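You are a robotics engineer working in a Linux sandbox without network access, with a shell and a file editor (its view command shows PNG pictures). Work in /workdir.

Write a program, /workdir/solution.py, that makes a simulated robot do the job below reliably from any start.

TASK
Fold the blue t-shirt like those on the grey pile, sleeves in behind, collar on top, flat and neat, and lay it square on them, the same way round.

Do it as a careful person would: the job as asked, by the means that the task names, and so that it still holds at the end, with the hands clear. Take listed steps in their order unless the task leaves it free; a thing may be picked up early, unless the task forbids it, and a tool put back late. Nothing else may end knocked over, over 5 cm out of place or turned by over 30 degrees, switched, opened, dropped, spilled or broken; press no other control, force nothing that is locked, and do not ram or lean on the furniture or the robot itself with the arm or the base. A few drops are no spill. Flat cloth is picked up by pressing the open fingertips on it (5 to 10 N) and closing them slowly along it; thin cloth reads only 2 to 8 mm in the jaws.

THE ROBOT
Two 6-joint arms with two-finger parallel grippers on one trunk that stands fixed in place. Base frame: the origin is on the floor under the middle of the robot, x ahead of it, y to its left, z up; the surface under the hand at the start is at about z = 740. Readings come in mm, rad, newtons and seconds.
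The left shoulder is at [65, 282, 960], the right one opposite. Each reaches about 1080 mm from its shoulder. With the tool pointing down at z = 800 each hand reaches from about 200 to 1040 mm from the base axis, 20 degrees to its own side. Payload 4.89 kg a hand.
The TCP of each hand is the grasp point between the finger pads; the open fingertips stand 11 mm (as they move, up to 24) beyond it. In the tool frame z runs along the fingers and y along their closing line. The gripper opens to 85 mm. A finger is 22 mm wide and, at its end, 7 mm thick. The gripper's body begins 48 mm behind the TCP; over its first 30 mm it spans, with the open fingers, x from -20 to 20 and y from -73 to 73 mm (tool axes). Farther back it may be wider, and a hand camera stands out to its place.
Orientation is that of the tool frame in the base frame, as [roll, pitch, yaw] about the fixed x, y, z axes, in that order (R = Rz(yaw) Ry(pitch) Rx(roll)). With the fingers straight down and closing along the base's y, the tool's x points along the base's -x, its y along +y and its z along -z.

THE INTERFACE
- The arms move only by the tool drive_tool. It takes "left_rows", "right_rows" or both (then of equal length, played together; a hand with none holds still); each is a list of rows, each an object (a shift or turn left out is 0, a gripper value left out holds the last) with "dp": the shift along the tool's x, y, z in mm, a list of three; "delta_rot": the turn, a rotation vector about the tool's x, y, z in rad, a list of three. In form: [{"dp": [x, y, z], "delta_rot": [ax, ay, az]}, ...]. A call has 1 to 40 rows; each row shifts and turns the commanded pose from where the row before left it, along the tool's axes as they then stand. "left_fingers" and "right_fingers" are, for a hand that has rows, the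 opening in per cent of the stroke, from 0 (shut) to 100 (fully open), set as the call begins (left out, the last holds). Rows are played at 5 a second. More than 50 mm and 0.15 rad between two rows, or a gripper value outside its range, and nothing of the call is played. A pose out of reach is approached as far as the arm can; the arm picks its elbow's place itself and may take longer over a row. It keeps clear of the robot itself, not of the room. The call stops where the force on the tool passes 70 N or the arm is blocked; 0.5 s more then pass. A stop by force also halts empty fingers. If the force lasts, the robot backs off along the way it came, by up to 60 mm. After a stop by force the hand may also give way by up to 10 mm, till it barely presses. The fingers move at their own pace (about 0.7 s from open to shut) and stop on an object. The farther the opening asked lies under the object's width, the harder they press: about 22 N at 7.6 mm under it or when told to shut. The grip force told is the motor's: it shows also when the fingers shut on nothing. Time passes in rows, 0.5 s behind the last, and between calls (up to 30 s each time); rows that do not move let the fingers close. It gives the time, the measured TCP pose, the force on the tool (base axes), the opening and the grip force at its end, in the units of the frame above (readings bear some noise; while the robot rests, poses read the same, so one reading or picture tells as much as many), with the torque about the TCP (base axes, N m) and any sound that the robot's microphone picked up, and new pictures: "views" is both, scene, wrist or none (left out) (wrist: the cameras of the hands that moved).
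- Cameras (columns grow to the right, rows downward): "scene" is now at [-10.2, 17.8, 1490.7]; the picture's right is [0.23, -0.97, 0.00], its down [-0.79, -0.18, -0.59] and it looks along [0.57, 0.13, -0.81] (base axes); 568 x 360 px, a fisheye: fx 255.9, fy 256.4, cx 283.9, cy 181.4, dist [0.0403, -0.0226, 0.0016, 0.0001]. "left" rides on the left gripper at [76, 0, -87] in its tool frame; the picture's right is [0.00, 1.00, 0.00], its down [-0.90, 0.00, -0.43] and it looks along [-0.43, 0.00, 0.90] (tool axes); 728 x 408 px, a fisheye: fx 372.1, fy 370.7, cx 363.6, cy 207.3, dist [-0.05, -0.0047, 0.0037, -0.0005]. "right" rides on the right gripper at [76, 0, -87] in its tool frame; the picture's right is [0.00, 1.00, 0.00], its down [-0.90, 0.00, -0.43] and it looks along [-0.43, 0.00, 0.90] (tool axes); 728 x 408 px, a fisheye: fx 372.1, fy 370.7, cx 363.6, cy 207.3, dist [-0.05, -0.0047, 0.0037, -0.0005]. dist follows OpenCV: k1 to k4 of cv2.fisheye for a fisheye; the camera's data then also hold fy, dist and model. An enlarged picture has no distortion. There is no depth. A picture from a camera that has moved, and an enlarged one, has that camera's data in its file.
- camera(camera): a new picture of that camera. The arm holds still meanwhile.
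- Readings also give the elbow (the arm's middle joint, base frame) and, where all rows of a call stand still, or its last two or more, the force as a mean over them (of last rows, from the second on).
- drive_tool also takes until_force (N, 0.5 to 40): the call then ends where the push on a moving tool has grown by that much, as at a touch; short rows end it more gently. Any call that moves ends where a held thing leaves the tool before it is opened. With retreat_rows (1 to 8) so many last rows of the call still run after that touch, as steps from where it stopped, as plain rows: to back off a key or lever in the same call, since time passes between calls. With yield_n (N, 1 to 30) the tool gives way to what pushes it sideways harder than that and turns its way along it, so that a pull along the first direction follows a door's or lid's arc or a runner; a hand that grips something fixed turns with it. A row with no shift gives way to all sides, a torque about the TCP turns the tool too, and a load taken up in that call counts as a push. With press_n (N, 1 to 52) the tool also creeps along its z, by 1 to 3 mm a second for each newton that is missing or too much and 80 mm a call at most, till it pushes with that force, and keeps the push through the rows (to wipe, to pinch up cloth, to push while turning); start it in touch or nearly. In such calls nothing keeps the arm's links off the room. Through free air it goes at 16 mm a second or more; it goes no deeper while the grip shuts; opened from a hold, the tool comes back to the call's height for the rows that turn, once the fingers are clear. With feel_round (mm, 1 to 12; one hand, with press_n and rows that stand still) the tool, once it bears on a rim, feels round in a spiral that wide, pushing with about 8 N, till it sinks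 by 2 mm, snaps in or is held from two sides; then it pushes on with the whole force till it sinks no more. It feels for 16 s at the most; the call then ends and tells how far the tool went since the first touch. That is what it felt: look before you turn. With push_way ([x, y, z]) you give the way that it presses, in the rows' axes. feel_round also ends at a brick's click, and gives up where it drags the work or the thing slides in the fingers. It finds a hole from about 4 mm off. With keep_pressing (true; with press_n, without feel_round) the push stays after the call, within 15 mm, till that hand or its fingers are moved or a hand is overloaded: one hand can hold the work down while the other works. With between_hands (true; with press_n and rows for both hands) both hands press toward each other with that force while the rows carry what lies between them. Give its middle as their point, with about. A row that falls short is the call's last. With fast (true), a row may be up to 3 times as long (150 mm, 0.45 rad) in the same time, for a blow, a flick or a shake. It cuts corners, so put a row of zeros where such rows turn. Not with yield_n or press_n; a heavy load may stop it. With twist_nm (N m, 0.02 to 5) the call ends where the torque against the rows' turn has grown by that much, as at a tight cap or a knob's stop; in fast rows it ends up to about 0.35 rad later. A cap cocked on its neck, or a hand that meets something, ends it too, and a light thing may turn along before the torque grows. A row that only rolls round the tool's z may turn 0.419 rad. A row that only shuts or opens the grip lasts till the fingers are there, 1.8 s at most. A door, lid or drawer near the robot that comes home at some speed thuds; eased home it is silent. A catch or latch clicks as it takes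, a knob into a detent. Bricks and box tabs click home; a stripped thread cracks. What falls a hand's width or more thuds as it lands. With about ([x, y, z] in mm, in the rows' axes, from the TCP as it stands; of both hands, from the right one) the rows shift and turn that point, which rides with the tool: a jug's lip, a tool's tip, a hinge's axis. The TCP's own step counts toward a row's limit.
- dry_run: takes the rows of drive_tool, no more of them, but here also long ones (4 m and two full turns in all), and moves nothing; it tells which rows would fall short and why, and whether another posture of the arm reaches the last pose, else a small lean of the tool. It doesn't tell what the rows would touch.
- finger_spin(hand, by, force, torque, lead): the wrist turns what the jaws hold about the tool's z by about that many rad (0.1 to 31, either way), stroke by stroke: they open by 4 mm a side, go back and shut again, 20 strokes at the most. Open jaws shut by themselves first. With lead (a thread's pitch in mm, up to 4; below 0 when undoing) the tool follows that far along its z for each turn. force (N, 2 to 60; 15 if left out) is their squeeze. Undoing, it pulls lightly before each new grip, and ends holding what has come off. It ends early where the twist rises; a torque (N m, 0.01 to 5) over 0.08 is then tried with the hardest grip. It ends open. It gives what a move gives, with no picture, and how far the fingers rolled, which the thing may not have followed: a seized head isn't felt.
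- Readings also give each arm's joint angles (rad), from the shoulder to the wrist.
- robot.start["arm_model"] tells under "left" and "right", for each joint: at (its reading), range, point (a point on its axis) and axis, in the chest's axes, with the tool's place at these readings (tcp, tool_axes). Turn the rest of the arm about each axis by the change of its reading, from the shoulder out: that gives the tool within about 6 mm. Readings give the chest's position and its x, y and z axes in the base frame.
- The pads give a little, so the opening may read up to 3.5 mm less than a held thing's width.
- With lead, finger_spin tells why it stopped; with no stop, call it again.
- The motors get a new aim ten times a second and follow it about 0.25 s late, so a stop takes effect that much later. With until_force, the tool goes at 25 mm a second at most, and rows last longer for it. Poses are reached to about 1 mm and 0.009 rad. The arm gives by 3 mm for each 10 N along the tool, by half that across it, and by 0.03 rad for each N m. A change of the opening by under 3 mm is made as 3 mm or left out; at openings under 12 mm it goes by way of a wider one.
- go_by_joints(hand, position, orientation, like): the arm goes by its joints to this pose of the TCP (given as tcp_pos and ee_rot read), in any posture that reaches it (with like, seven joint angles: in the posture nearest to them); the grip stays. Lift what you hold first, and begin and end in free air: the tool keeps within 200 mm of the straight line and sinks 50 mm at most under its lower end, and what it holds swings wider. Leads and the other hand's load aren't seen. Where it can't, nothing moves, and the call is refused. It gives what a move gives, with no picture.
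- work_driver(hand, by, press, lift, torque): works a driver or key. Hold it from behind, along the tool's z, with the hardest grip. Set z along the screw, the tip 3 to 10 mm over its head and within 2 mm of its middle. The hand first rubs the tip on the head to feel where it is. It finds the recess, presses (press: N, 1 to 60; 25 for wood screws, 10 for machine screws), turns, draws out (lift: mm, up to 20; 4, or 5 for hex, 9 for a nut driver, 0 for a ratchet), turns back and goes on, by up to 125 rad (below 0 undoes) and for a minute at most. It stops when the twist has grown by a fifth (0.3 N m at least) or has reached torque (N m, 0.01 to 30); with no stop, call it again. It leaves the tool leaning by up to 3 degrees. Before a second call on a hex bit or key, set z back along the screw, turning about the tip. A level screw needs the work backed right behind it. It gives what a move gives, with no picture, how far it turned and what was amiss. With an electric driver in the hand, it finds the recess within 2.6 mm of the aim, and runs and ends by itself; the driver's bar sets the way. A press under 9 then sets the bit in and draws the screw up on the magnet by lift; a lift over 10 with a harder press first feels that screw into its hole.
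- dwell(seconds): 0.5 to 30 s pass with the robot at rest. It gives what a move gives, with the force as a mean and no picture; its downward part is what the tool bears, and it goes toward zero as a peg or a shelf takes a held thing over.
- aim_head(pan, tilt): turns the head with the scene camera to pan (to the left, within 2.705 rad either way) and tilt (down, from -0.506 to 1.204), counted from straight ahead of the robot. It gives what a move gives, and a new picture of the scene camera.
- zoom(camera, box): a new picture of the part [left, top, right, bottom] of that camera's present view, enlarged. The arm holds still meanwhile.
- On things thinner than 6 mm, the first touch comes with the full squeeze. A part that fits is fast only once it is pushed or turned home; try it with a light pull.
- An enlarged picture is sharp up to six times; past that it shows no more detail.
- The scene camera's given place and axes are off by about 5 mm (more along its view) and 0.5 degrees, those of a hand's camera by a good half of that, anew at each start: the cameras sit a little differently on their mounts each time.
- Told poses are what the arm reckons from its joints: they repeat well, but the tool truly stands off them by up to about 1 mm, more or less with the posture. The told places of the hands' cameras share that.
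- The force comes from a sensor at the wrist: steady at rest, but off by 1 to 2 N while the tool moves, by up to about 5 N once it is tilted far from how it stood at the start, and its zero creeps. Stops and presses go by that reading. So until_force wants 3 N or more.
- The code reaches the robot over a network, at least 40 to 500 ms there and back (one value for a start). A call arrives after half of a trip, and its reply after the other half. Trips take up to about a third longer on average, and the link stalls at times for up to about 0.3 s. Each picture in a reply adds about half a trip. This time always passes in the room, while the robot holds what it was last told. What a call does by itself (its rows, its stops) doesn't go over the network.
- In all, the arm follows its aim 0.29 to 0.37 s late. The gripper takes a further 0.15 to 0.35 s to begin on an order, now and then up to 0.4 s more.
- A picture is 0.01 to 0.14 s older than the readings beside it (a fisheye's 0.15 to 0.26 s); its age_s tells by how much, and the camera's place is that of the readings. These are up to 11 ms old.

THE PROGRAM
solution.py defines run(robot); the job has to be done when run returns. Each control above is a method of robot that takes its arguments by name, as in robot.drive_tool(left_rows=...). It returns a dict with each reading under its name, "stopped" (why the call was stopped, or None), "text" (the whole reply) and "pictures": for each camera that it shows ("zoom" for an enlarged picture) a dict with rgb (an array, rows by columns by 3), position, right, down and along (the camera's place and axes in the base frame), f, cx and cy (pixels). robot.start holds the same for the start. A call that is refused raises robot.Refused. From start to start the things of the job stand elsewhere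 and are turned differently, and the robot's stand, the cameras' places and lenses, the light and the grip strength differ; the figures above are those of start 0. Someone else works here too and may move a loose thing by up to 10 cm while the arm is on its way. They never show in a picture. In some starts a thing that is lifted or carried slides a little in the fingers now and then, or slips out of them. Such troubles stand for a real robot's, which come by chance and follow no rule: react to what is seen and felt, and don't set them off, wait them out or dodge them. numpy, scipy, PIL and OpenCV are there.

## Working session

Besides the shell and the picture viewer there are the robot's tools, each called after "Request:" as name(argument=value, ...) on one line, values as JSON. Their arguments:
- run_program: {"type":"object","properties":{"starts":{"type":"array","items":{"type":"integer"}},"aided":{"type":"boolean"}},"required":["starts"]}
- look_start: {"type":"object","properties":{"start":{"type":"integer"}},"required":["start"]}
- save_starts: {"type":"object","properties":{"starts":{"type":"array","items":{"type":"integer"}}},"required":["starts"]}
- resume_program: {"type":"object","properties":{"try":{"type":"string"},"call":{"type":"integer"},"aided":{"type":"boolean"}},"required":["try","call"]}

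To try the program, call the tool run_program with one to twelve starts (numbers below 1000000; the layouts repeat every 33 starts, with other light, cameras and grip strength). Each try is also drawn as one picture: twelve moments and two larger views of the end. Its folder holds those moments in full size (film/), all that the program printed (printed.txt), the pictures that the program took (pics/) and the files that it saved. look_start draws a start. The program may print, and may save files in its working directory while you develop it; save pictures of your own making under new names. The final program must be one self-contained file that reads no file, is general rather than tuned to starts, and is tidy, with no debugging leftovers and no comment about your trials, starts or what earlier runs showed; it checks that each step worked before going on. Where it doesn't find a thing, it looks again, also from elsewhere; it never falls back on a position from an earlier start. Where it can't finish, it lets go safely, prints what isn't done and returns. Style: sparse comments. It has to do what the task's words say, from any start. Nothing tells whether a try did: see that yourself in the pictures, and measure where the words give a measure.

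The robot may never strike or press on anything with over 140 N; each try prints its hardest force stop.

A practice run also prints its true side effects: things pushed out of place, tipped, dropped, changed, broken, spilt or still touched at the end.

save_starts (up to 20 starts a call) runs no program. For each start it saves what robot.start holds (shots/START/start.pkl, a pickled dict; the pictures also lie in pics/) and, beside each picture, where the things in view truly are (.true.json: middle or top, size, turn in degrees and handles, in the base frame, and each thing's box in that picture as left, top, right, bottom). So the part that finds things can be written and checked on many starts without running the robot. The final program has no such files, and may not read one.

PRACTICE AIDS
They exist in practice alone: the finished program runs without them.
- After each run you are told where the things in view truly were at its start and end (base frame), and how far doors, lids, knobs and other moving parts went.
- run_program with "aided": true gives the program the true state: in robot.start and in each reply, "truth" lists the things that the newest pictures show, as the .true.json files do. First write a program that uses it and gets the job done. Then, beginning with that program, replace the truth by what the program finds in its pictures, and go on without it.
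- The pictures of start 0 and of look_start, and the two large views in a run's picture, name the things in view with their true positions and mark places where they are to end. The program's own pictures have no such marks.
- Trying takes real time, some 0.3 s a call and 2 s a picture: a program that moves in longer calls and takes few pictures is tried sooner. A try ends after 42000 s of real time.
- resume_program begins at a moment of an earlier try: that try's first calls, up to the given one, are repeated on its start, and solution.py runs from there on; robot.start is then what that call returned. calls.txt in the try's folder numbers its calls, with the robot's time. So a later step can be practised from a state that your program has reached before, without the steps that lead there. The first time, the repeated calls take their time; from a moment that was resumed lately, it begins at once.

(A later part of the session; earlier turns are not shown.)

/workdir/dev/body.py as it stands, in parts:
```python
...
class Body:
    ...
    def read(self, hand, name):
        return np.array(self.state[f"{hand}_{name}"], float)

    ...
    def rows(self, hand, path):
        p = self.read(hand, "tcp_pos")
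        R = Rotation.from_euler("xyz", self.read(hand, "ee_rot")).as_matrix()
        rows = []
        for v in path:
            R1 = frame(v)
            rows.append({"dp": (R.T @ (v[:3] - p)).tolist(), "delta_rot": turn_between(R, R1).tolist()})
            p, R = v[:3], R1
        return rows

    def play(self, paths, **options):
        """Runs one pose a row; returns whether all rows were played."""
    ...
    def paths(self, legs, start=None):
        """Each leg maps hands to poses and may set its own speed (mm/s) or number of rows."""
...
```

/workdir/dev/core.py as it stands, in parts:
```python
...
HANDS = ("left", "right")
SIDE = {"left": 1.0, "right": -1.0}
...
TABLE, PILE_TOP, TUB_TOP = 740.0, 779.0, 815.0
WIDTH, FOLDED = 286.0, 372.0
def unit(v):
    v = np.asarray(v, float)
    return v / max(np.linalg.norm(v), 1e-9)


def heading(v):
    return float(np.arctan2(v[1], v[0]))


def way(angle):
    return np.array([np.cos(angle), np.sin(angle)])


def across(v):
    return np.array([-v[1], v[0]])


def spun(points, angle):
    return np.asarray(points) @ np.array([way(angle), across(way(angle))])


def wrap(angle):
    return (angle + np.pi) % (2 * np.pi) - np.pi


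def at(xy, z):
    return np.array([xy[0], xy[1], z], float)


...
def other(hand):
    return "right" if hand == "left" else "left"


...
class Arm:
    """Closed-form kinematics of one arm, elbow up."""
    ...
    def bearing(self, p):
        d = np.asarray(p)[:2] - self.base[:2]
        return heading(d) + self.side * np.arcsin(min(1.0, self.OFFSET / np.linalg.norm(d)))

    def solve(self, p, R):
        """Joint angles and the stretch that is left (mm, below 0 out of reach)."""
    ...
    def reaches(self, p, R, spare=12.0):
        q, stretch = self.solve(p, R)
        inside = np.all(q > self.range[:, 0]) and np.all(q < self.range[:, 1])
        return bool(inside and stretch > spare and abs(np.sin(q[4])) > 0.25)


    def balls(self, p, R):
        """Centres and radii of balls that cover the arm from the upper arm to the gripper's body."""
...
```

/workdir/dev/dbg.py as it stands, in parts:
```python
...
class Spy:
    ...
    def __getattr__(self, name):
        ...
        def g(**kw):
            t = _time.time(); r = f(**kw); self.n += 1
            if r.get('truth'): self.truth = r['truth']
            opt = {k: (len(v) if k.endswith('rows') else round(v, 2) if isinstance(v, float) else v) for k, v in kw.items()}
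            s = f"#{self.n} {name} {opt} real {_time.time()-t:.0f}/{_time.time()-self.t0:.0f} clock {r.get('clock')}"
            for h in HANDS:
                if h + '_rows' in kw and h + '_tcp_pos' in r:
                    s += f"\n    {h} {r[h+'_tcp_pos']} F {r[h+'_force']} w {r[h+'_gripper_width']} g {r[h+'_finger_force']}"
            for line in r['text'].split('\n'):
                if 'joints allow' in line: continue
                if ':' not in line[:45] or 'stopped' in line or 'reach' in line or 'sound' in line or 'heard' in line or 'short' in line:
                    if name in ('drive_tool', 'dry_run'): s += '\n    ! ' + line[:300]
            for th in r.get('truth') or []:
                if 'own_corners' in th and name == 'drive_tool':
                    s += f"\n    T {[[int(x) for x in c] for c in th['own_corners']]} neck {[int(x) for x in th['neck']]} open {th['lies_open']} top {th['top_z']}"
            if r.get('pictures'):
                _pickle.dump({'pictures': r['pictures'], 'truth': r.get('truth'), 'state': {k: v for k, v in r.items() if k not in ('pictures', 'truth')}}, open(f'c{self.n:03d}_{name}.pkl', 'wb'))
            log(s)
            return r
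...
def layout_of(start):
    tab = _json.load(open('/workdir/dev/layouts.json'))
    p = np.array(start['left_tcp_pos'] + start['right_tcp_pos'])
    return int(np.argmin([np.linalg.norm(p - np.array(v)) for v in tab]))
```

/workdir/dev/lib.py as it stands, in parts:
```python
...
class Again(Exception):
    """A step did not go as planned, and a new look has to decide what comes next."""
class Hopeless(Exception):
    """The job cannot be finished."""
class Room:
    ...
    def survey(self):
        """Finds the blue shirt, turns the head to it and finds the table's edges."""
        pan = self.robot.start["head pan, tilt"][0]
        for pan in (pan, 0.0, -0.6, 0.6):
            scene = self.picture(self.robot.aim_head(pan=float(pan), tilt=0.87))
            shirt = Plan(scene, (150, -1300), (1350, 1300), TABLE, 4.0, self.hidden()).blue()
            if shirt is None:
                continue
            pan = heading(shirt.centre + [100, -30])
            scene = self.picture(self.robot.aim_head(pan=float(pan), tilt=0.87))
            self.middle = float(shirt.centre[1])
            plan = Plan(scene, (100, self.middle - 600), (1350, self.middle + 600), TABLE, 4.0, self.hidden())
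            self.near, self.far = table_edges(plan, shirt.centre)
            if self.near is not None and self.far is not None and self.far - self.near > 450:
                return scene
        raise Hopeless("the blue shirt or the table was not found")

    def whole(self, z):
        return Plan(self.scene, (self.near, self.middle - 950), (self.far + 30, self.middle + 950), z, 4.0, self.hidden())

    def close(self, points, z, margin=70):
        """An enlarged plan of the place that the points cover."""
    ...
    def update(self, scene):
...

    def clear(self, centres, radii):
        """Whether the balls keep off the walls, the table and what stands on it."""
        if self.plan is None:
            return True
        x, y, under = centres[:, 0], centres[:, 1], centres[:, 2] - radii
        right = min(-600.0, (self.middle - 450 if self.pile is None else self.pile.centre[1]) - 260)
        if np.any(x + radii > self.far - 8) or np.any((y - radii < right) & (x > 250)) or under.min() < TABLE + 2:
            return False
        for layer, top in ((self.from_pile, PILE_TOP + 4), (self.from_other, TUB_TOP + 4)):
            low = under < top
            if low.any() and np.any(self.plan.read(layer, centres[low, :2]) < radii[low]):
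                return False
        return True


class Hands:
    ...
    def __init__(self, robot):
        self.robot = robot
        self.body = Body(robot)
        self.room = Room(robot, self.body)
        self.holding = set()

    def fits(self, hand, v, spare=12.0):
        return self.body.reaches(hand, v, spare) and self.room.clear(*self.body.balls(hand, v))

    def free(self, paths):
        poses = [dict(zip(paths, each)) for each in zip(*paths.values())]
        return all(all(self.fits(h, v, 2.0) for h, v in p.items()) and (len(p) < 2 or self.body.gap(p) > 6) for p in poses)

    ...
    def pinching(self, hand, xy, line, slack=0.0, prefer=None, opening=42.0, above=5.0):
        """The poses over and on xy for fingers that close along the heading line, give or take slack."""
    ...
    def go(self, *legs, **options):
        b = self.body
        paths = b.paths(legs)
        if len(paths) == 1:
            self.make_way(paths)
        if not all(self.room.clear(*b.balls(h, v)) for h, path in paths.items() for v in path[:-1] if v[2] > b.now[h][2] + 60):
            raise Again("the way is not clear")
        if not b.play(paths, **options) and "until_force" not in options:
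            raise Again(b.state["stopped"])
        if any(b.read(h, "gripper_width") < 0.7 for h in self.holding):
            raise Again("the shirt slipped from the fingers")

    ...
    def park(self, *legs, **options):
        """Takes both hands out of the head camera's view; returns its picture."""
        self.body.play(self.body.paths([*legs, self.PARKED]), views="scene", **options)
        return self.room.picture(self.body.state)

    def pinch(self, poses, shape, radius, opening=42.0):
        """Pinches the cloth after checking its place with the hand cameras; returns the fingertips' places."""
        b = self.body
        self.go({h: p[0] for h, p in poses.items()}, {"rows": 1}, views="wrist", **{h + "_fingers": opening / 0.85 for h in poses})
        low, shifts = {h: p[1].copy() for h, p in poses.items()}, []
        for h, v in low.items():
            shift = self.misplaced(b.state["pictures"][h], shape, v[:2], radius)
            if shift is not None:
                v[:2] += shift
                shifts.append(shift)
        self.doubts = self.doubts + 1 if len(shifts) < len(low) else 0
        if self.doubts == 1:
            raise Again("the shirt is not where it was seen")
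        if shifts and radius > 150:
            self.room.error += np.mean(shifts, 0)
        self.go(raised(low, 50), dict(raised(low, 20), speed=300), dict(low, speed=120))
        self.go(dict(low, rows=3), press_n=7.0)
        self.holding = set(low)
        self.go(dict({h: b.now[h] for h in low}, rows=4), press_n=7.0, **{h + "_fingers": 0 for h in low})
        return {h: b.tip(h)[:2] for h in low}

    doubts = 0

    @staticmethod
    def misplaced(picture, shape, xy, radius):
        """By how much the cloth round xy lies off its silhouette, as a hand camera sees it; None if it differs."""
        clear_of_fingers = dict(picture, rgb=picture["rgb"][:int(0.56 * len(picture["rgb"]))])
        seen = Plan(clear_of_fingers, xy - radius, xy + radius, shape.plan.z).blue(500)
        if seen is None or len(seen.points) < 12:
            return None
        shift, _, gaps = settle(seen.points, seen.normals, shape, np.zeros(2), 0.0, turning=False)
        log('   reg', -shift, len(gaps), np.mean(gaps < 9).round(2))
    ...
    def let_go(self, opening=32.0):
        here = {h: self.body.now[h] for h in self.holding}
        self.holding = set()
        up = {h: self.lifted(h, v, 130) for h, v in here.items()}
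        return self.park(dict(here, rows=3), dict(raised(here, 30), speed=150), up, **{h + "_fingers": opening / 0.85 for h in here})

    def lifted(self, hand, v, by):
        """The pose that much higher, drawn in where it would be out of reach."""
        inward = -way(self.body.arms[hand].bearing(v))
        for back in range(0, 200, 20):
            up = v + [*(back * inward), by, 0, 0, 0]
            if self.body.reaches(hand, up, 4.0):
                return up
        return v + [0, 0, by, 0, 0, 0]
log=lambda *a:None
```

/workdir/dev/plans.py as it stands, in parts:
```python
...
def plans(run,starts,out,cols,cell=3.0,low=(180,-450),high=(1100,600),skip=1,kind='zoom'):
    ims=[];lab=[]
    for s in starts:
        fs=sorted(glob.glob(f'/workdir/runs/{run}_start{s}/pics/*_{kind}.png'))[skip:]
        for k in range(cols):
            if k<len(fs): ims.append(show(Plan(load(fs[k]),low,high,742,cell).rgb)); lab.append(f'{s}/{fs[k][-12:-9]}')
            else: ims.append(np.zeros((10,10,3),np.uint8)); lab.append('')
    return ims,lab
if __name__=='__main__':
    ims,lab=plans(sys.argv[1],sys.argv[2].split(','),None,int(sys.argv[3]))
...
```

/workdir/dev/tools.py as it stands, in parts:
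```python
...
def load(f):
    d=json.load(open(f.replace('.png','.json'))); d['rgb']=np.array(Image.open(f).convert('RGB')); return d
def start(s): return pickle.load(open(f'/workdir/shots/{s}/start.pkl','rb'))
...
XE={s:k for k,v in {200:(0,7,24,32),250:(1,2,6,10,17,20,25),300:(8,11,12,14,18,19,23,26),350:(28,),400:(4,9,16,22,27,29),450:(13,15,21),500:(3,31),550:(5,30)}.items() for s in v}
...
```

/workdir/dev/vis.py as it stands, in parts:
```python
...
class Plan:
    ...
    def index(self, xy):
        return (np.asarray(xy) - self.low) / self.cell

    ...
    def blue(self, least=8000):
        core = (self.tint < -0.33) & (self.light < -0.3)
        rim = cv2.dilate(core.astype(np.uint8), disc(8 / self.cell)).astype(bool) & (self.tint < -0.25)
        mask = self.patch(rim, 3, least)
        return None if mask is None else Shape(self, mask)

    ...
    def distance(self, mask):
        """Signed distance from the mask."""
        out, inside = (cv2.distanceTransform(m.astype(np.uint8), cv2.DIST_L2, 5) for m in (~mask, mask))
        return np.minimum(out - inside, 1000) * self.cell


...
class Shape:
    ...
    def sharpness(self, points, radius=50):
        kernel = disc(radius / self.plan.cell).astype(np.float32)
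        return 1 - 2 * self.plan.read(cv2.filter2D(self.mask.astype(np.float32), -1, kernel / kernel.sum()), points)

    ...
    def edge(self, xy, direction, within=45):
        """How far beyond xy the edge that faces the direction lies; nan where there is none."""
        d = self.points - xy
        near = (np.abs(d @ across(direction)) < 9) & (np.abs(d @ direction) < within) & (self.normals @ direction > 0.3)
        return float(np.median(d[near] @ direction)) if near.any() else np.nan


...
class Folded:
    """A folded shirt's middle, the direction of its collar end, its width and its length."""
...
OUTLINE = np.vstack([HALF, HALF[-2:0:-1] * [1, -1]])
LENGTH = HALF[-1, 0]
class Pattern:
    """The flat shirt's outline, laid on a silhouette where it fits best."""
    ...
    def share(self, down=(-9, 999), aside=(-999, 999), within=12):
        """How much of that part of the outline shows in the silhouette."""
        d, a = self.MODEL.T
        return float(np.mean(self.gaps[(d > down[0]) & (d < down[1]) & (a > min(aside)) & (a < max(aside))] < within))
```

View /workdir/pics/a.png

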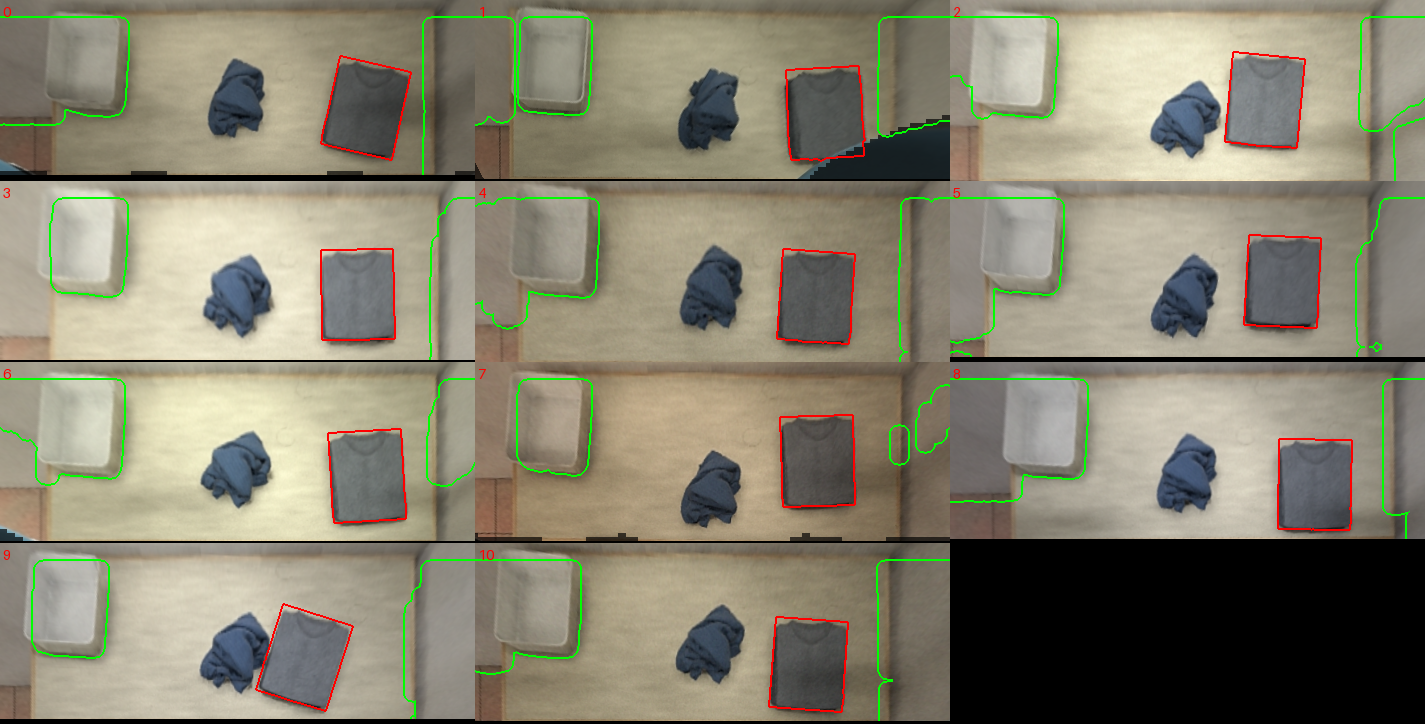

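```bash
cd /workdir/dev; python3 - <<'E'
s=open('room.py').read()
i=s.index("    def clear(self")
s=s[:i]+'''    def off_walls(self, centres, radii, margin=8.0):
        if self.far is None:
            return True
        x, y = centres[:, 0], centres[:, 1]
        right = min(-600.0, (self.middle - 450 if self.pile is None else self.pile.centre[1]) - 260)
        return not np.any((x + radii > self.far - margin) | ((y - radii < right + margin) & (x > 250)))

    def clear(self, centres, radii):
        """Whether the balls keep off the walls, the table and what stands on it."""
        under = centres[:, 2] - radii
        if not self.off_walls(centres, radii, 18.0) or under.min() < TABLE + 2:
            return False
        for layer, top in ((self.from_pile, PILE_TOP + 4), (self.from_other, TUB_TOP + 4)):
            low = under < top
            if low.any() and np.any(self.plan.read(layer, centres[low, :2]) < radii[low]):
                return False
        return True
'''
open('room.py','w').write(s)
s=open('prim.py').read()
s=s.replace("if not all(self.room.clear(*b.balls(h, v)) for h, path in paths.items() for v in path[:-1] if v[2] > b.now[h][2] + 60):","if not all(self.room.off_walls(*b.balls(h, v), 0.0) for h, path in paths.items() for v in path):")
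s=s.replace('''    doubts = 0

''','').replace("        self.holding = set()\n\n    def fits","        self.holding = set()\n        self.doubts = 0\n\n    def fits")
s=s.replace("self.go(dict(low, rows=3), press_n=7.0)","self.go(dict(low, rows=3), press_n=V['press'])").replace("rows=4), press_n=7.0","rows=4), press_n=V['press']")
open('prim.py','w').write(s)
E
cat > job.py <<'E'


class Job(Hands):
    # Distances from an arm's base between which a hand can pinch upright, and up to which it can leaning.
    NEAREST, UPRIGHT, LEANING = 330.0, 885.0, 995.0

    def look(self, scene=None, z=TABLE + 3):
        room = self.room
        room.update(self.park() if scene is None else scene)
        shirt = room.whole(z).blue()
        if shirt is None:
            room.update(room.survey())
            shirt = room.whole(z).blue()
        self.shirt = shirt and room.close(shirt.inside, z).blue()
        if self.shirt is None:
            raise Hopeless("the blue shirt is not to be seen on the table")
        snap(self, 'look')

    def tips(self, merit, count=30):
        """Spots just inside the silhouette's points with their closing lines; merit is in mm."""
        shirt = self.shirt
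        score = merit + 70 * shirt.sharpness(shirt.points)
        for i in np.argsort(-score)[:count]:
            inward = shirt.inward(shirt.points[i])
            yield shirt.points[i] + 18 * inward, heading(across(inward))

    def pinch_tip(self, hand, merit, count=30, opening=42.0):
        found = (self.pinching(hand, xy, line, np.pi / 2, opening=opening, above=8.0) for xy, line in self.tips(merit, count))
        return next((poses for poses in found if poses), None)

    def line_out(self):
        """Hangs the shirt from one point and lays it in a line; its farthest corner then ends the line."""
        shirt, b = self.shirt, self.body
        facing = np.minimum(shirt.normals @ unit(-shirt.centre) + 0.3, 0)
        for hand in sorted(HANDS, key=lambda h: SIDE[h] * (-150 - shirt.centre[1])):
            poses, legs = self.pinch_tip(hand, 40 * facing, 200, V['first']), self.plan_line(hand)
            if poses and legs:
                self.pinch({hand: poses}, shirt, 110, V['first'])
                self.go({hand: self.lifted(hand, b.now[hand], 90), "speed": 250}, *legs)
                return self.look(self.let_go())
        raise Hopeless("the shirt lies out of reach")

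    def plan_line(self, hand):
        room, length = self.room, 660.0
        xs, ys = np.arange(max(room.near + 130, 370), room.near + 330, 30), room.middle + np.arange(-300, 400, 25)
        middles = np.stack(np.meshgrid(xs, ys), -1).reshape(-1, 2)
        clearance = room.clearance(middles[:, None] + np.outer(np.linspace(-1, 1, 15), [0, length / 2 + 40])).min(1)
        cost = 0.1 * np.abs(middles - [room.near + 170, room.middle + 60]) @ [1, 0.5] - np.minimum(clearance, 80)
        for middle in middles[np.argsort(cost)][:60]:
            ends = {h: middle + [0, SIDE[h] * length / 2] for h in HANDS}
            if not all(self.pinching(h, xy, 0.0, np.pi / 2) for h, xy in ends.items()):
                continue
            for first, last in ((ends[hand], ends[other(hand)]), (ends[other(hand)], ends[hand])):
                legs = self.legs({hand: self.body.arms[hand].bearing(middle)}, ({hand: first}, 720, 0, {"speed": 550}),
                                 ({hand: first}, 720, 0, {"rows": 2}), ({hand: last + 0.12 * (first - last)}, 60, 0, {"speed": 450}),
                                 ({hand: last}, 10, 0, {"speed": 300}))
                if legs:
                    return legs
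        return None

    def stretch_out(self):
        """Takes the line of cloth by both ends and spreads it, which lays the collar half open."""
        points = self.shirt.points
        i, j = np.unravel_index(np.argmax(spatial.distance.cdist(points, points)), (len(points),) * 2)
        axis = (points[i] - points[j]) * np.sign(points[i, 1] - points[j, 1])
        poses = {h: self.pinch_tip(h, SIDE[h] * points @ unit(axis), 20) for h in HANDS}
        if np.linalg.norm(axis) < 480 or not all(poses.values()):
            return False

        def places(span):
            for slack in (0, 60, 120, 180):
                holds = {h: (0, SIDE[h] * (span - slack) / 2) for h in HANDS}
                marks = [(*holds[h], 55, h, self.LEANING) for h in HANDS] + [(-452, a, 45, None, 0) for a in (-60, 60)]
                yield from ((cost + 0.4 * slack, ends) for cost, ends in self.placements(holds, marks, 540))

        self.lay_out(poses, 110, 770, 850, 490, places)
        return True

    def placements(self, holds, marks, depth):
        """Places on the table for two hands, with their costs.

        Holds and marks lie ahead and to the left of a common middle. A mark also has the clearance that it
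        needs and may name the hand that has to reach it, from no farther than its last number.
        """
        room = self.room
        aim = np.clip(room.near + depth, 780, room.far - 100)
        middles = np.stack(np.meshgrid(np.arange(aim - 160, aim + 50, 15), room.middle + np.arange(-350, 450, 10)), -1).reshape(-1, 2)
        found = []
        for angle in np.arange(-3, 4) * 0.06:
            cost = 0.15 * np.abs(middles[:, 0] - aim) + 90 * abs(angle)
            margin = np.full(len(middles), 40.0)
            for ahead, left, need, hand, reach in marks:
                xy = middles + spun([ahead, left], angle)
                spare = room.clearance(xy) - need
                margin = np.minimum(margin, spare)
                cost += 1.5 * np.maximum(-spare, 0) + 2 * np.maximum(xy[:, 0] - room.far + 90, 0)
                if need > 20:
                    cost += 2 * np.maximum(room.near + 45 - xy[:, 0], 0)
                if hand:
                    r = np.linalg.norm(xy - self.body.arms[hand].base[:2], axis=1)
                    cost += 2 * (np.maximum(r - reach, 0) + np.maximum(self.NEAREST - r, 0))
            cost -= 0.4 * margin
            found += [(cost[k], {h: middles[k] + spun(holds[h], angle) for h in HANDS}) for k in np.argsort(cost)[:25]]
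        return found

    def lay_out(self, poses, radius, span, longest, hang, places):
        """Pinches with both hands, draws the cloth taut between them and lays it down going away."""
        b = self.body
        held = self.pinch(poses, self.shirt, radius)
        line = held["left"] - held["right"]
        yaws = {h: b.now[h][3] - heading(line) for h in HANDS}

        def plan(span, first):
            for cost, ends in sorted(places(span), key=lambda found: found[0])[:80]:
                along, middle = unit(ends["left"] - ends["right"]), (ends["left"] + ends["right"]) / 2
                pair = lambda back, width: {h: middle + back * across(along) + SIDE[h] * width / 2 * along for h in HANDS}
                width, twist = np.linalg.norm(ends["left"] - ends["right"]), heading(along)
                down = self.legs(yaws, (pair(100, (width + span) / 2), 60, twist, {"speed": 400}), (ends, 8, twist, {"speed": 220}))
                for back in np.arange(min(hang + 70, middle[0] - 250), hang - 200, -30) if down else ():
                    up = self.legs(yaws, *((pair(back, w), hang + 30, twist, {"speed": 500}) for w in first))
                    if up and self.free(b.paths(down, up[0])):
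                        log('   lay', round(cost), ends, 'back', back, 'lean', [np.hypot(*l[h][4:]).round(1) for l in up + down for h in HANDS])
                        return up, down
            raise Again("no room to lay the shirt")

        (start, wide), _ = plan(span, (min(np.linalg.norm(line), span) - 15, longest))
        self.go(dict({h: self.lifted(h, b.now[h], 80) for h in HANDS}, speed=250), start)
        apart = {h: start[h] + [*(wide[h][:2] - start[h][:2]), 0, 0, 0, 0] for h in HANDS}
        self.go(dict(apart, speed=60), until_force=4.0)
        span = np.linalg.norm(b.tip("left") - b.tip("right")) - 6
        log('   span', span)
        up, down = plan(span, (span,))
        self.go(*up, {"rows": 1}, *down)
        self.look(self.let_go())

    def turn_over(self, pattern):
        """Takes one side by the shoulder and the hem corner and lays the shirt out across the table."""
        shirt = self.shirt
        for side in sorted((1, -1), key=lambda s: pattern.at(345, 200 * s)[0]):
            shoulder, corner = pattern.at(78, 200 * side), pattern.at(LENGTH, 245 * side)
            near = np.linalg.norm(shirt.points - corner, axis=1) < 130
            if pattern.share((0, 120), (90 * side, 280 * side)) < 0.7 or pattern.share() < 0.25 or not near.any():
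                continue
            tip = shirt.points[np.argmax(np.where(near, shirt.points @ unit(corner - pattern.at(300, 0)), -1e9))]
            hem = tip + 24 * shirt.inward(tip)
            line = heading(across(hem - shoulder))
            top, bottom = HANDS if shoulder[1] > hem[1] else HANDS[::-1]
            poses = {top: self.pinching(top, shoulder, line, 1.1), bottom: self.pinching(bottom, hem, line, np.pi / 2, above=8.0)}
            if not all(poses.values()):
                continue
            sign = SIDE[bottom]

            def places(span):
                spot = lambda down, aside: (aside - 213, sign * (down - 375) * span / 595)
                holds = {top: spot(78, 200), bottom: spot(672, 227)}
                marks = [(*holds[h], 35, h, self.LEANING) for h in HANDS]
                marks += [(*spot(d, a), 35, h, self.UPRIGHT) for h, d in ((top, 55), (bottom, 672)) for a in (-143, 143)]
                marks += [(*spot(d, a), 0, None, 0) for d, a in ((0, 75), (0, -75), (LENGTH, 0), (LENGTH, -245), (LENGTH, 245))]
                return self.placements(holds, marks, 560)

            self.lay_out(poses, 200, 595, 680, 575, places)
            return True
        return False

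    def tuck(self, spots, toward, flap, above, shifts=(0,), opening=42.0):
        """Folds under: pinches the fold line at both ends, lifts it till the flap hangs and brings it back."""
        b, rise, lead = self.body, flap, V['lead']
        for shift in shifts:
            for hands in (HANDS, HANDS[::-1]):
                poses = {h: self.pinching(h, xy, heading(toward), 0.0, opening=opening, above=above) for h, xy in zip(hands, spots)}
                if not all(poses.values()) or not self.free(b.paths([{h: p[k] for h, p in poses.items()} for k in (0, 1)])):
                    continue

                def plan(held, yaws):
                    taut = {h: xy + V['taut'] * unit(xy - held[other(h)]) for h, xy in held.items()}
                    by = lambda d: {h: xy + d * toward for h, xy in taut.items()}
                    return self.legs(yaws, (by(20), 30, 0, {"speed": 150}), (by(rise + 10 - shift), rise, 0, {"speed": 300}),
                                     (by(rise + 10 - shift), rise, 0, {"rows": 2}), (by(rise - 20 - lead - shift), rise - 25, 0, {"speed": 200}),
                                     (by(45 - lead - shift), 45, 0, {"speed": V['down']}), (by(V['end'] - shift), above + 3, 0, {"speed": 110}))

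                legs = plan(dict(zip(hands, spots)), {h: p[1][3] for h, p in poses.items()})
                if legs and self.free(b.paths(legs, {h: p[1] for h, p in poses.items()})):
                    log('   tuck', spots, hands, shift)
                    legs = plan(self.pinch(poses, self.shirt, 200, opening), {h: b.now[h][3] for h in HANDS}) or legs
                    self.go(*legs[:3], views="scene")
                    self.go(*legs[3:])
                    return self.let_go()
        raise Again("the fold is out of reach")

    def fold_line(self, pattern, asides):
        """The spots on a lengthwise fold line next to the shoulder and to the hem."""
        shirt, spots = self.shirt, []
        for down, aside, out, inset in ((33, asides[0], -1, 22), (LENGTH, asides[1], 1, 18)):
            xy = pattern.at(down, aside)
            spots.append(xy + out * pattern.down * (np.nan_to_num(shirt.edge(xy, out * pattern.down)) - inset))
        return spots

    def fold_sides(self, pattern):
        far = np.sign(across(pattern.down)[0])
        inward = far * across(pattern.down)
        half = WIDTH / 2 + V['take']
        self.look(self.tuck(self.fold_line(pattern, [-far * half] * 2), inward, V['rise'], 5.0, opening=V['open']), TABLE + 5)
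        pattern = Pattern(self.shirt, pattern)
        downs = np.arange(70, 680, 40.0)
        beyond = np.array([self.shirt.edge(pattern.at(d, -far * WIDTH / 2), -inward, 70) for d in downs])
        log('   first fold', beyond.round(), pattern.share())
        ok = np.isfinite(beyond)
        first = np.polyval(np.polyfit(downs[ok], beyond[ok], 1), [55, 672]) if ok.sum() > 5 else np.zeros(2)
        asides = far * (half - np.clip(first, -15, 15))
        self.look(self.tuck(self.fold_line(pattern, asides), -inward, V['rise'], 5.0, opening=V['open']), TABLE + 6)
        return Pattern(self.shirt, pattern)

    def fold_across(self, pattern):
        shirt, spots = self.shirt, []
        for side in (1, -1):
            out = side * across(pattern.down)
            log('   strip edge', np.round([shirt.edge(pattern.at(d, side * WIDTH / 2), out, 70) for d in np.arange(70, 680, 40.0)]))
            xy = pattern.at(FOLDED + V['take2'], side * WIDTH / 2)
            spots.append(xy + out * (np.nan_to_num(shirt.edge(xy, out, 70)) - 22))
        self.look(self.tuck(spots, -pattern.down, LENGTH - FOLDED, 10.0, range(0, 330, 40), V['open2']), TABLE + 12)
        return Folded(self.shirt)

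    def carry_over(self, packet, pile):
        """Hangs the packet from the middle of its fold and lays it on the pile, the collar end first."""
        b, hand, inset = self.body, "right", V['inset']
        xy = packet.at(0, inset - packet.length / 2)
        twist = wrap(heading(packet.collar) - heading(pile.collar))
        poses = self.pinching(hand, xy, heading(packet.collar), 0.0, heading(pile.collar) + twist, V['open3'], 22.0)
        if poses is None:
            raise Again("the packet is out of reach")
        self.pinch({hand: poses}, self.shirt, 140, V['open3'])
        top, hang = PILE_TOP - TABLE, packet.length - inset - 10
        on_pile = lambda d: {hand: pile.at(0, inset + 5 - packet.length / 2 + d)}
        extra = V['extra']
        for peel in (300, 200, 100, 0):
            over = {hand: xy + peel * packet.collar}
            legs = self.legs({hand: b.now[hand][3]}, ({hand: xy}, 45, 0, {"speed": 150}), (over, hang + 10, 0, {"speed": 250}),
                             (over, hang + top + 50, 0, {"speed": 200}), (on_pile(hang + extra + 20), hang + top + 50, -twist, {"speed": 250}),
                             (on_pile(hang + extra + 20), hang + top + 30, -twist, {"rows": 5}),
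                             (on_pile(50 + extra), top + 55, -twist, {"speed": 200}), (on_pile(0), top + 14, -twist, {"speed": 100}))
            if legs and self.free(b.paths(legs)):
                log('   carry', peel, [np.hypot(*l[hand][4:]).round(1) for l in legs])
                self.go(*legs[:3], views="scene")
                self.go(*legs[3:5], views="scene")
                self.go(*legs[5:], views="scene")
                return self.look(self.let_go(), PILE_TOP + 12)
        raise Again("the pile is out of reach")

    def lies_ready(self, pattern):
        shares = [pattern.share((0, 60), (70 * s, 165 * s)) for s in (1, -1)] + [pattern.share((680, 999), (0, 165 * s), 14) for s in (1, -1)]
        log('   shares', np.round(shares, 2), round(pattern.share(), 2), 'front', self.shows_front(pattern))
        return min(shares) > 0.7 and abs(pattern.down[1]) > 0.9 and self.shows_front(pattern)

    def spread(self):
        lined = False
        for _ in range(V['spread']):
            pattern = Pattern(self.shirt)
            snap(self, 'fit', pattern)
            try:
                if self.lies_ready(pattern):
                    return pattern
                if self.turn_over(pattern) or (lined and self.stretch_out()):
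                    lined = False
                else:
                    self.line_out()
                    lined = True
            except Again as trouble:
                log('AGAIN', trouble)
                self.recover()
        raise Hopeless("the shirt could not be spread flat")

    def recover(self):
        """Puts down what the hands still hold, over the table, and looks again."""
        b, room = self.body, self.room
        self.holding = {h for h in self.holding if b.read(h, "gripper_width") >= 0.7}
        high = [h for h in self.holding if b.now[h][2] > TABLE + 120]
        if high:
            idle = {h: self.PARKED[h] for h in HANDS if h not in high}
            places = {h: np.array([max(room.near + 300, 520), room.middle + 60 + SIDE[h] * 200 * (len(high) - 1)]) for h in high}
            legs = self.legs({h: b.now[h][3] for h in high}, *((places, z, 0, {"speed": 350}) for z in (max(b.now[high[0]][2] - TABLE - 100, 200), 90)))
            if legs:
                b.play(b.paths([idle, *legs] if idle else legs))
        self.holding = {h for h in HANDS if b.now[h][2] < TABLE + 200} | self.holding
        self.look(self.let_go(60.0) if self.holding else None)
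E
cat > x1.py <<'E'


V = dict(press=7.0, first=42.0, lead=15, taut=3, down=250, end=6, take=0, rise=225, open=42.0, take2=0, open2=42.0, inset=15, open3=50.0, extra=30, spread=7)
_N = [0]


def snap(job, name, pattern=None):
    plan = job.shirt.plan; im = plan.rgb.copy(); im[~plan.seen] //= 3
    if pattern is not None:
        for p, g in zip(pattern.at(*pattern.MODEL.T), pattern.gaps):
            cv2.circle(im, tuple(plan.index(p)[::-1].round().astype(int).tolist()), 1, (0, 255, 0) if g < 12 else (255, 0, 0), -1)
    else:
        _N[0] += 1
        _pickle.dump(dict(zoom=job.room.zoom, scene=job.room.scene, truth=job.robot.truth, error=job.room.error, call=job.robot.n), open(f'v{_N[0]:02d}.pkl', 'wb'))
    log('SNAP', _N[0], name, 'error', job.room.error)
    cv2.imwrite(f'v{_N[0]:02d}.png', im[::-1, ::-1, ::-1])


def _front(self, pattern):
    t = self.robot.shirt(); a, b_, n = (np.array(p[:2]) for p in (*t['own_corners'][:2], t['neck']))
    return across(b_ - a) @ (n - a) > 0


Job.shows_front = _front


def top_view(job, name):
    pile = job.room.pile
    v = job.held('right', at(pile.centre, TABLE + 430), heading(pile.collar) + np.pi / 2)
    if v is not None:
        job.go({'right': v}, {'rows': 2}, views='wrist', right_fingers=100); log('TOPVIEW', name)


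def run(robot):
    robot = Spy(robot); s = layout_of(robot.start)
    V.update(VARIANTS.get(s, {})); log('V', V)
    job = Job(robot)
    try:
        job.body.play(job.body.paths([job.PARKED]))
        job.look(job.room.survey())
        pile = job.room.pile
        top_view(job, 'pile')
        pattern = job.spread()
        pattern = job.fold_sides(pattern)
        packet = job.fold_across(pattern)
        log('PACKET', packet.centre, packet.collar, packet.width, packet.length, packet.notch)
        pile = job.room.pile
        log('PILE', pile.centre, pile.collar)
        job.carry_over(packet, pile)
        packet = Folded(job.shirt)
        log('PLACED', packet.centre, packet.collar, packet.width, packet.length, packet.notch)
        job.room.pile = pile
        top_view(job, 'placed')
        print('done')
    except (Again, Hopeless) as e:
        log('END', repr(e)); print(repr(e))


VARIANTS = {
    0: dict(), 2: dict(first=32.0, lead=0, inset=8, open3=42.0), 5: dict(lead=30, inset=25, open3=60.0), 8: dict(first=32.0, open=32.0, open2=32.0, inset=15, open3=60.0),
    9: dict(taut=8, inset=30, open3=42.0), 1: dict(first=32.0, open=54.0, open2=54.0), 19: dict(down=150, extra=60), 21: dict(first=32.0, rise=250, inset=20, open3=80.0),
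    25: dict(press=10.0, extra=0), 30: dict(first=32.0, taut=0), 31: dict(lead=30, end=-10), 32: dict(first=32.0, end=15, inset=0, open3=60.0)}
E
cat > mk.sh <<'E'
#!/bin/sh
cd /workdir/dev; cat core.py body.py vis.py room.py prim.py job.py dbg.py $1 > ../solution.py; cat core.py body.py vis.py room.py prim.py job.py > lib.py; echo "log=snap=lambda *a:None" >> lib.py
E
chmod +x mk.sh; ./mk.sh x1.py
cat > fake.py <<'E'
"""Kinematic stand-in with drawn pictures: catches coding errors and unreachable plans. usage: fake.py starts..."""
import sys,copy,os,io,contextlib,traceback,time; sys.path.insert(0,'/workdir'); sys.path.insert(0,'/workdir/dev')
os.makedirs('/tmp/fake',exist_ok=True); os.chdir('/tmp/fake'); open('log.txt','w')
import solution as S
from solution import way,across,unit,heading,spun,at,HANDS,OUTLINE
from tools import *
from scipy.spatial.transform import Rotation as Ro
TC={1:-450,31:-300,5:-100,24:100,25:150,30:150,2:50,3:100}
PILES={5:(862,-547,-91),31:(750,-650,-80)}
def clip(poly,n,c):
    out=[]
    for a,b in zip(poly,np.roll(poly,-1,0)):
        da,db=a@n-c,b@n-c
        if da<=0: out.append(a)
        if da*db<0: out.append(a+(b-a)*da/(da-db))
    return np.array(out)
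FOLD=clip(clip(clip(OUTLINE,np.array([0,1.]),143),np.array([0,-1.]),143),np.array([1.,0]),360)
class Fake:
    class Refused(Exception): pass
    def __init__(s,n):
        s.n=n; s.start=start(n); th=json.load(open(f'/workdir/shots/{n}/pics/000_scene.true.json'))['things']
        for f in glob.glob(f'/workdir/shots/{n}/pics/*.true.json'): th+=json.load(open(f))['things']
        p=[t for t in th if 'folded' in t['name'] and t['centre'][2]>760]; s.pile=(*p[0]['centre'][:2],p[0]['yaw']) if p else PILES[n]
        t=th[0]; c=np.array(t['centre'][:2]); s.poly=np.array([t['own_corners'][0][:2],c+[-60,-20],c+[-60,-110],c+[90,-100],c+[140,20],c+[30,120],c+[-60,110]]); s.z=742
        s.st=copy.copy(s.start); s.arms={h:S.Arm(h,s.start) for h in HANDS}; s.st['text']=''; s.pan=s.start['head pan, tilt'][0]; s.stage='heap'; s.grip={}; s.front=False
        s.xe=XE[n]; s.tc=TC.get(n,0); s.trail=[]; s.truth(); s.start['truth']=s.st['truth']; s.bad=0; s.notes=[]
    def truth(s): s.st['truth']=[dict(name='blue',own_corners=[[0,0,0],[1,0,0]],neck=[0,1 if s.front else -1,0],lies_open=0,top_z=0)]
    def draw(s,pos,right,down,along,f,w,h):
        pic=dict(position=np.array(pos,float),right=right,down=down,along=along,f=f,cx=w/2,cy=h/2,rgb=np.zeros((h,w,3),np.uint8)); im=pic['rgb']; im[:]=(150,147,138)
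        def fill(poly,z,col):
            P=np.c_[poly,np.full(len(poly),z)]-pos; P=clip(P,-along,-30)
            if len(P)>2: cv2.fillPoly(im,[np.round(16*np.c_[w/2+f*(P@right)/(P@along),h/2+f*(P@down)/(P@along)]).astype(np.int32)],col,cv2.LINE_AA,4)
        box=lambda a,b,c,d: np.array([[a,c],[b,c],[b,d],[a,d]],float)
        fill(box(s.xe-12,s.xe+700,s.tc-800,s.tc+800),740,(190,150,105)); fill(box(s.xe+14,s.xe+680,s.tc-780,s.tc+780),740,(200,195,165))
        fill(box(s.xe+265,s.xe+605,s.tc+503,s.tc+775),810,(200,198,190))
        for z in (745,755,765,775): fill(spun(FOLD-[174,0],np.radians(s.pile[2]-90))+s.pile[:2],z,(100,102,104))
        fill(s.poly,s.z,(65,88,115)); return pic
    def scene(s,aim=None,f=150.,w=568,h=360):
        pos=np.array([-10,18,1490.]); a=at(way(s.pan)*np.cos(.87),-np.sin(.87)) if aim is None else aim; r=unit(np.cross(a,[0,0,1.])); return s.draw(pos,r,np.cross(a,r),a,f,w,h)
    def reply(s,pics):
        s.truth(); return dict(s.st,pictures=pics)
    def tip(s,h): return (np.array(s.st[h+'_tcp_pos'])+24*Ro.from_euler('xyz',s.st[h+'_ee_rot']).as_matrix()[:,2])[:2]
    def put(s,shape,m,w):
        (m0,m1),(w0,w1)=np.array(m,float),np.array(w); a=heading(w1-w0)-heading(m1-m0); s.T=lambda p:spun(np.asarray(p,float)-(m0+m1)/2,a)+(w0+w1)/2; s.poly=s.T(shape); s.shape=shape
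    def release(s):
        T={h:s.tip(h) for h in s.grip}; hs=list(T)
        if s.stage=='heap':
            a=T[hs[0]]; d=unit(s.high-a); s.poly=np.array([a-15*d,a+300*d+80*across(d),a+690*d+50*across(d),a+680*d-70*across(d),a+350*d-90*across(d)]); s.stage='line'; s.hem=hs[0] if (d[1]<0)==(hs[0]=='right') and 0 else ('right' if d[1]>0 else 'left')
        elif s.stage=='line':
            k=1 if s.hem=='right' else -1; n=np.array([.757,-.654*k]); n=np.array([.757,.654*k]) ; H=np.array([690,-245.*k]); S2=np.array([159,370.*k]); n=across(unit(S2-H)); n*=np.sign(n@(np.array([690,245*k])-H))
            sh=clip(OUTLINE,n,n@H+10); s.put(sh,[H,S2],[T[s.hem],T[S.other(s.hem)]])
            if s.T([0,0])[0]>s.T(H)[0]: sh=sh*[1,-1]; s.put(sh,[H*[1,-1],S2*[1,-1]],[T[s.hem],T[S.other(s.hem)]])
            s.stage='flat'; s.front=s.n%4==3
        elif s.stage=='flat' and np.linalg.norm(T['left']-s.grip['left'])>60:
            k=-1 if s.hem=='left' else 1; s.k=k; sh=clip(OUTLINE,np.array([0,k*1.]),250); s.put(sh,[(672,227*k),(78,200*k)],[T[s.hem],T[S.other(s.hem)]]); s.front=not s.front
        elif s.stage in('flat','one'):
            k=-s.k if s.stage=='flat' else s.k; s.shape=clip(s.shape,np.array([0,k*1.]),143); s.poly=s.T(s.shape); s.stage='one' if s.stage=='flat' else 'strip'
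        elif s.stage=='strip':
            s.poly=s.T(clip(s.shape,np.array([1.,0]),372))+T['left']-s.grip['left']; s.stage='packet'; s.z=752
        elif s.stage=='packet':
            c=way(np.radians(s.pile[2]+90)); s.poly=spun(FOLD-[340,0],np.radians(s.pile[2]-90))+T['right']; s.z=791
        s.grip={}
    def drive_tool(s,**kw):
        s.st=copy.copy(s.st); s.st['stopped']=None
        assert not (kw.get('fast') and 'press_n' in kw)
        if any(kw.get(h+'_fingers',0)>0 for h in s.grip): s.release()
        n=len(kw.get('left_rows') or kw.get('right_rows')); assert n<=40
        for i in range(n):
            B={}
            for h in HANDS:
                p=np.array(s.st[h+'_tcp_pos']); R=Ro.from_euler('xyz',s.st[h+'_ee_rot']).as_matrix()
                if kw.get(h+'_rows'):
                    r=kw[h+'_rows'][i]; k=3 if kw.get('fast') else 1
                    assert np.linalg.norm(r['dp'])<=50*k and np.linalg.norm(r['delta_rot'])<=.15*k,r
                    p=p+R@r['dp']; R=R@Ro.from_rotvec(r['delta_rot']).as_matrix()
                    if not s.arms[h].reaches(p,R,-3): s.notes.append(f'{s.stage}: unreachable {h} {p.round()} {s.arms[h].solve(p,R)[0].round(2)} {s.arms[h].solve(p,R)[1]:.0f}')
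                    s.st[h+'_tcp_pos']=p.round(1).tolist(); s.st[h+'_ee_rot']=Ro.from_matrix(R).as_euler('xyz').tolist()
                    if h in s.grip and p[2]>1440: s.high=s.tip(h)
                B[h]=s.arms[h].balls(p,R)
                if (B[h][0][:,0]+B[h][1]).max()>s.xe+695: s.notes.append(f'{s.stage}: WALL {h}')
            (a,ra),(b,rb)=B.values(); g=(np.linalg.norm(a[:,None]-b[None],axis=2)-ra[:,None]-rb).min()
            if g<0: s.notes.append(f'{s.stage}: ARMS {g:.0f}')
            if 'until_force' in kw and np.linalg.norm(s.tip('left')-s.tip('right'))>(765 if s.stage=='line' else 590): s.st['stopped']='force'; break
        for h in HANDS:
            if h+'_fingers' in kw and kw.get(h+'_rows'):
                s.st[h+'_gripper_width']=max(4,kw[h+'_fingers']*.85)
                if kw[h+'_fingers']==0: s.grip[h]=s.tip(h)
        s.st['clock']=round(s.st['clock']+.9+.2*n,1); pics={}
        if kw.get('views') in('scene','both'): pics['scene']=s.scene()
        if kw.get('views') in('wrist','both'):
            for h in HANDS:
                R=Ro.from_euler('xyz',s.st[h+'_ee_rot']).as_matrix(); pics[h]=s.draw(np.array(s.st[h+'_tcp_pos'])+R@[76,0,-87],R@[0,1,0],R@unit([-.9,0,-.43]),R@unit([-.43,0,.9]),330.,728,408)
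        return s.reply(pics)
    def aim_head(s,pan,tilt): s.pan=pan; return s.reply({'scene':s.scene()})
    def camera(s,camera): return s.reply({'scene':s.scene()})
    def zoom(s,camera,box):
        p=s.scene(); ray=lambda u,v: unit(p['along']+p['right']*(u-284)/150+p['down']*(v-180)/150); C=[ray(box[i],box[j]) for i in(0,2) for j in(1,3)]; a=unit(sum(C))
        return s.reply({'zoom':s.scene(a,284/np.tan(max(np.arccos(c@a) for c in C)),568,568)})
if __name__=='__main__':
    V0=dict(getattr(S,'V',{}))
    for n in sys.argv[1:] or range(33):
        if V0: S.V.update(V0)
        F=Fake(int(n)); o=io.StringIO(); t=time.time()
        if hasattr(S,'log'): S.log('START',n)
        try:
            with contextlib.redirect_stdout(o): S.run(F)
        except Exception: print(traceback.format_exc()[-900:])
        print(n,F.xe,F.stage,o.getvalue().strip()[:150],'clock',F.st['clock'],f'cpu {time.time()-t:.0f}',len(F.notes),F.notes[:2] or '')
E
python3 fake.py 0
```

```text
0 200 flat Again('the fold is out of reach') clock 56.8 cpu 1 0 
```

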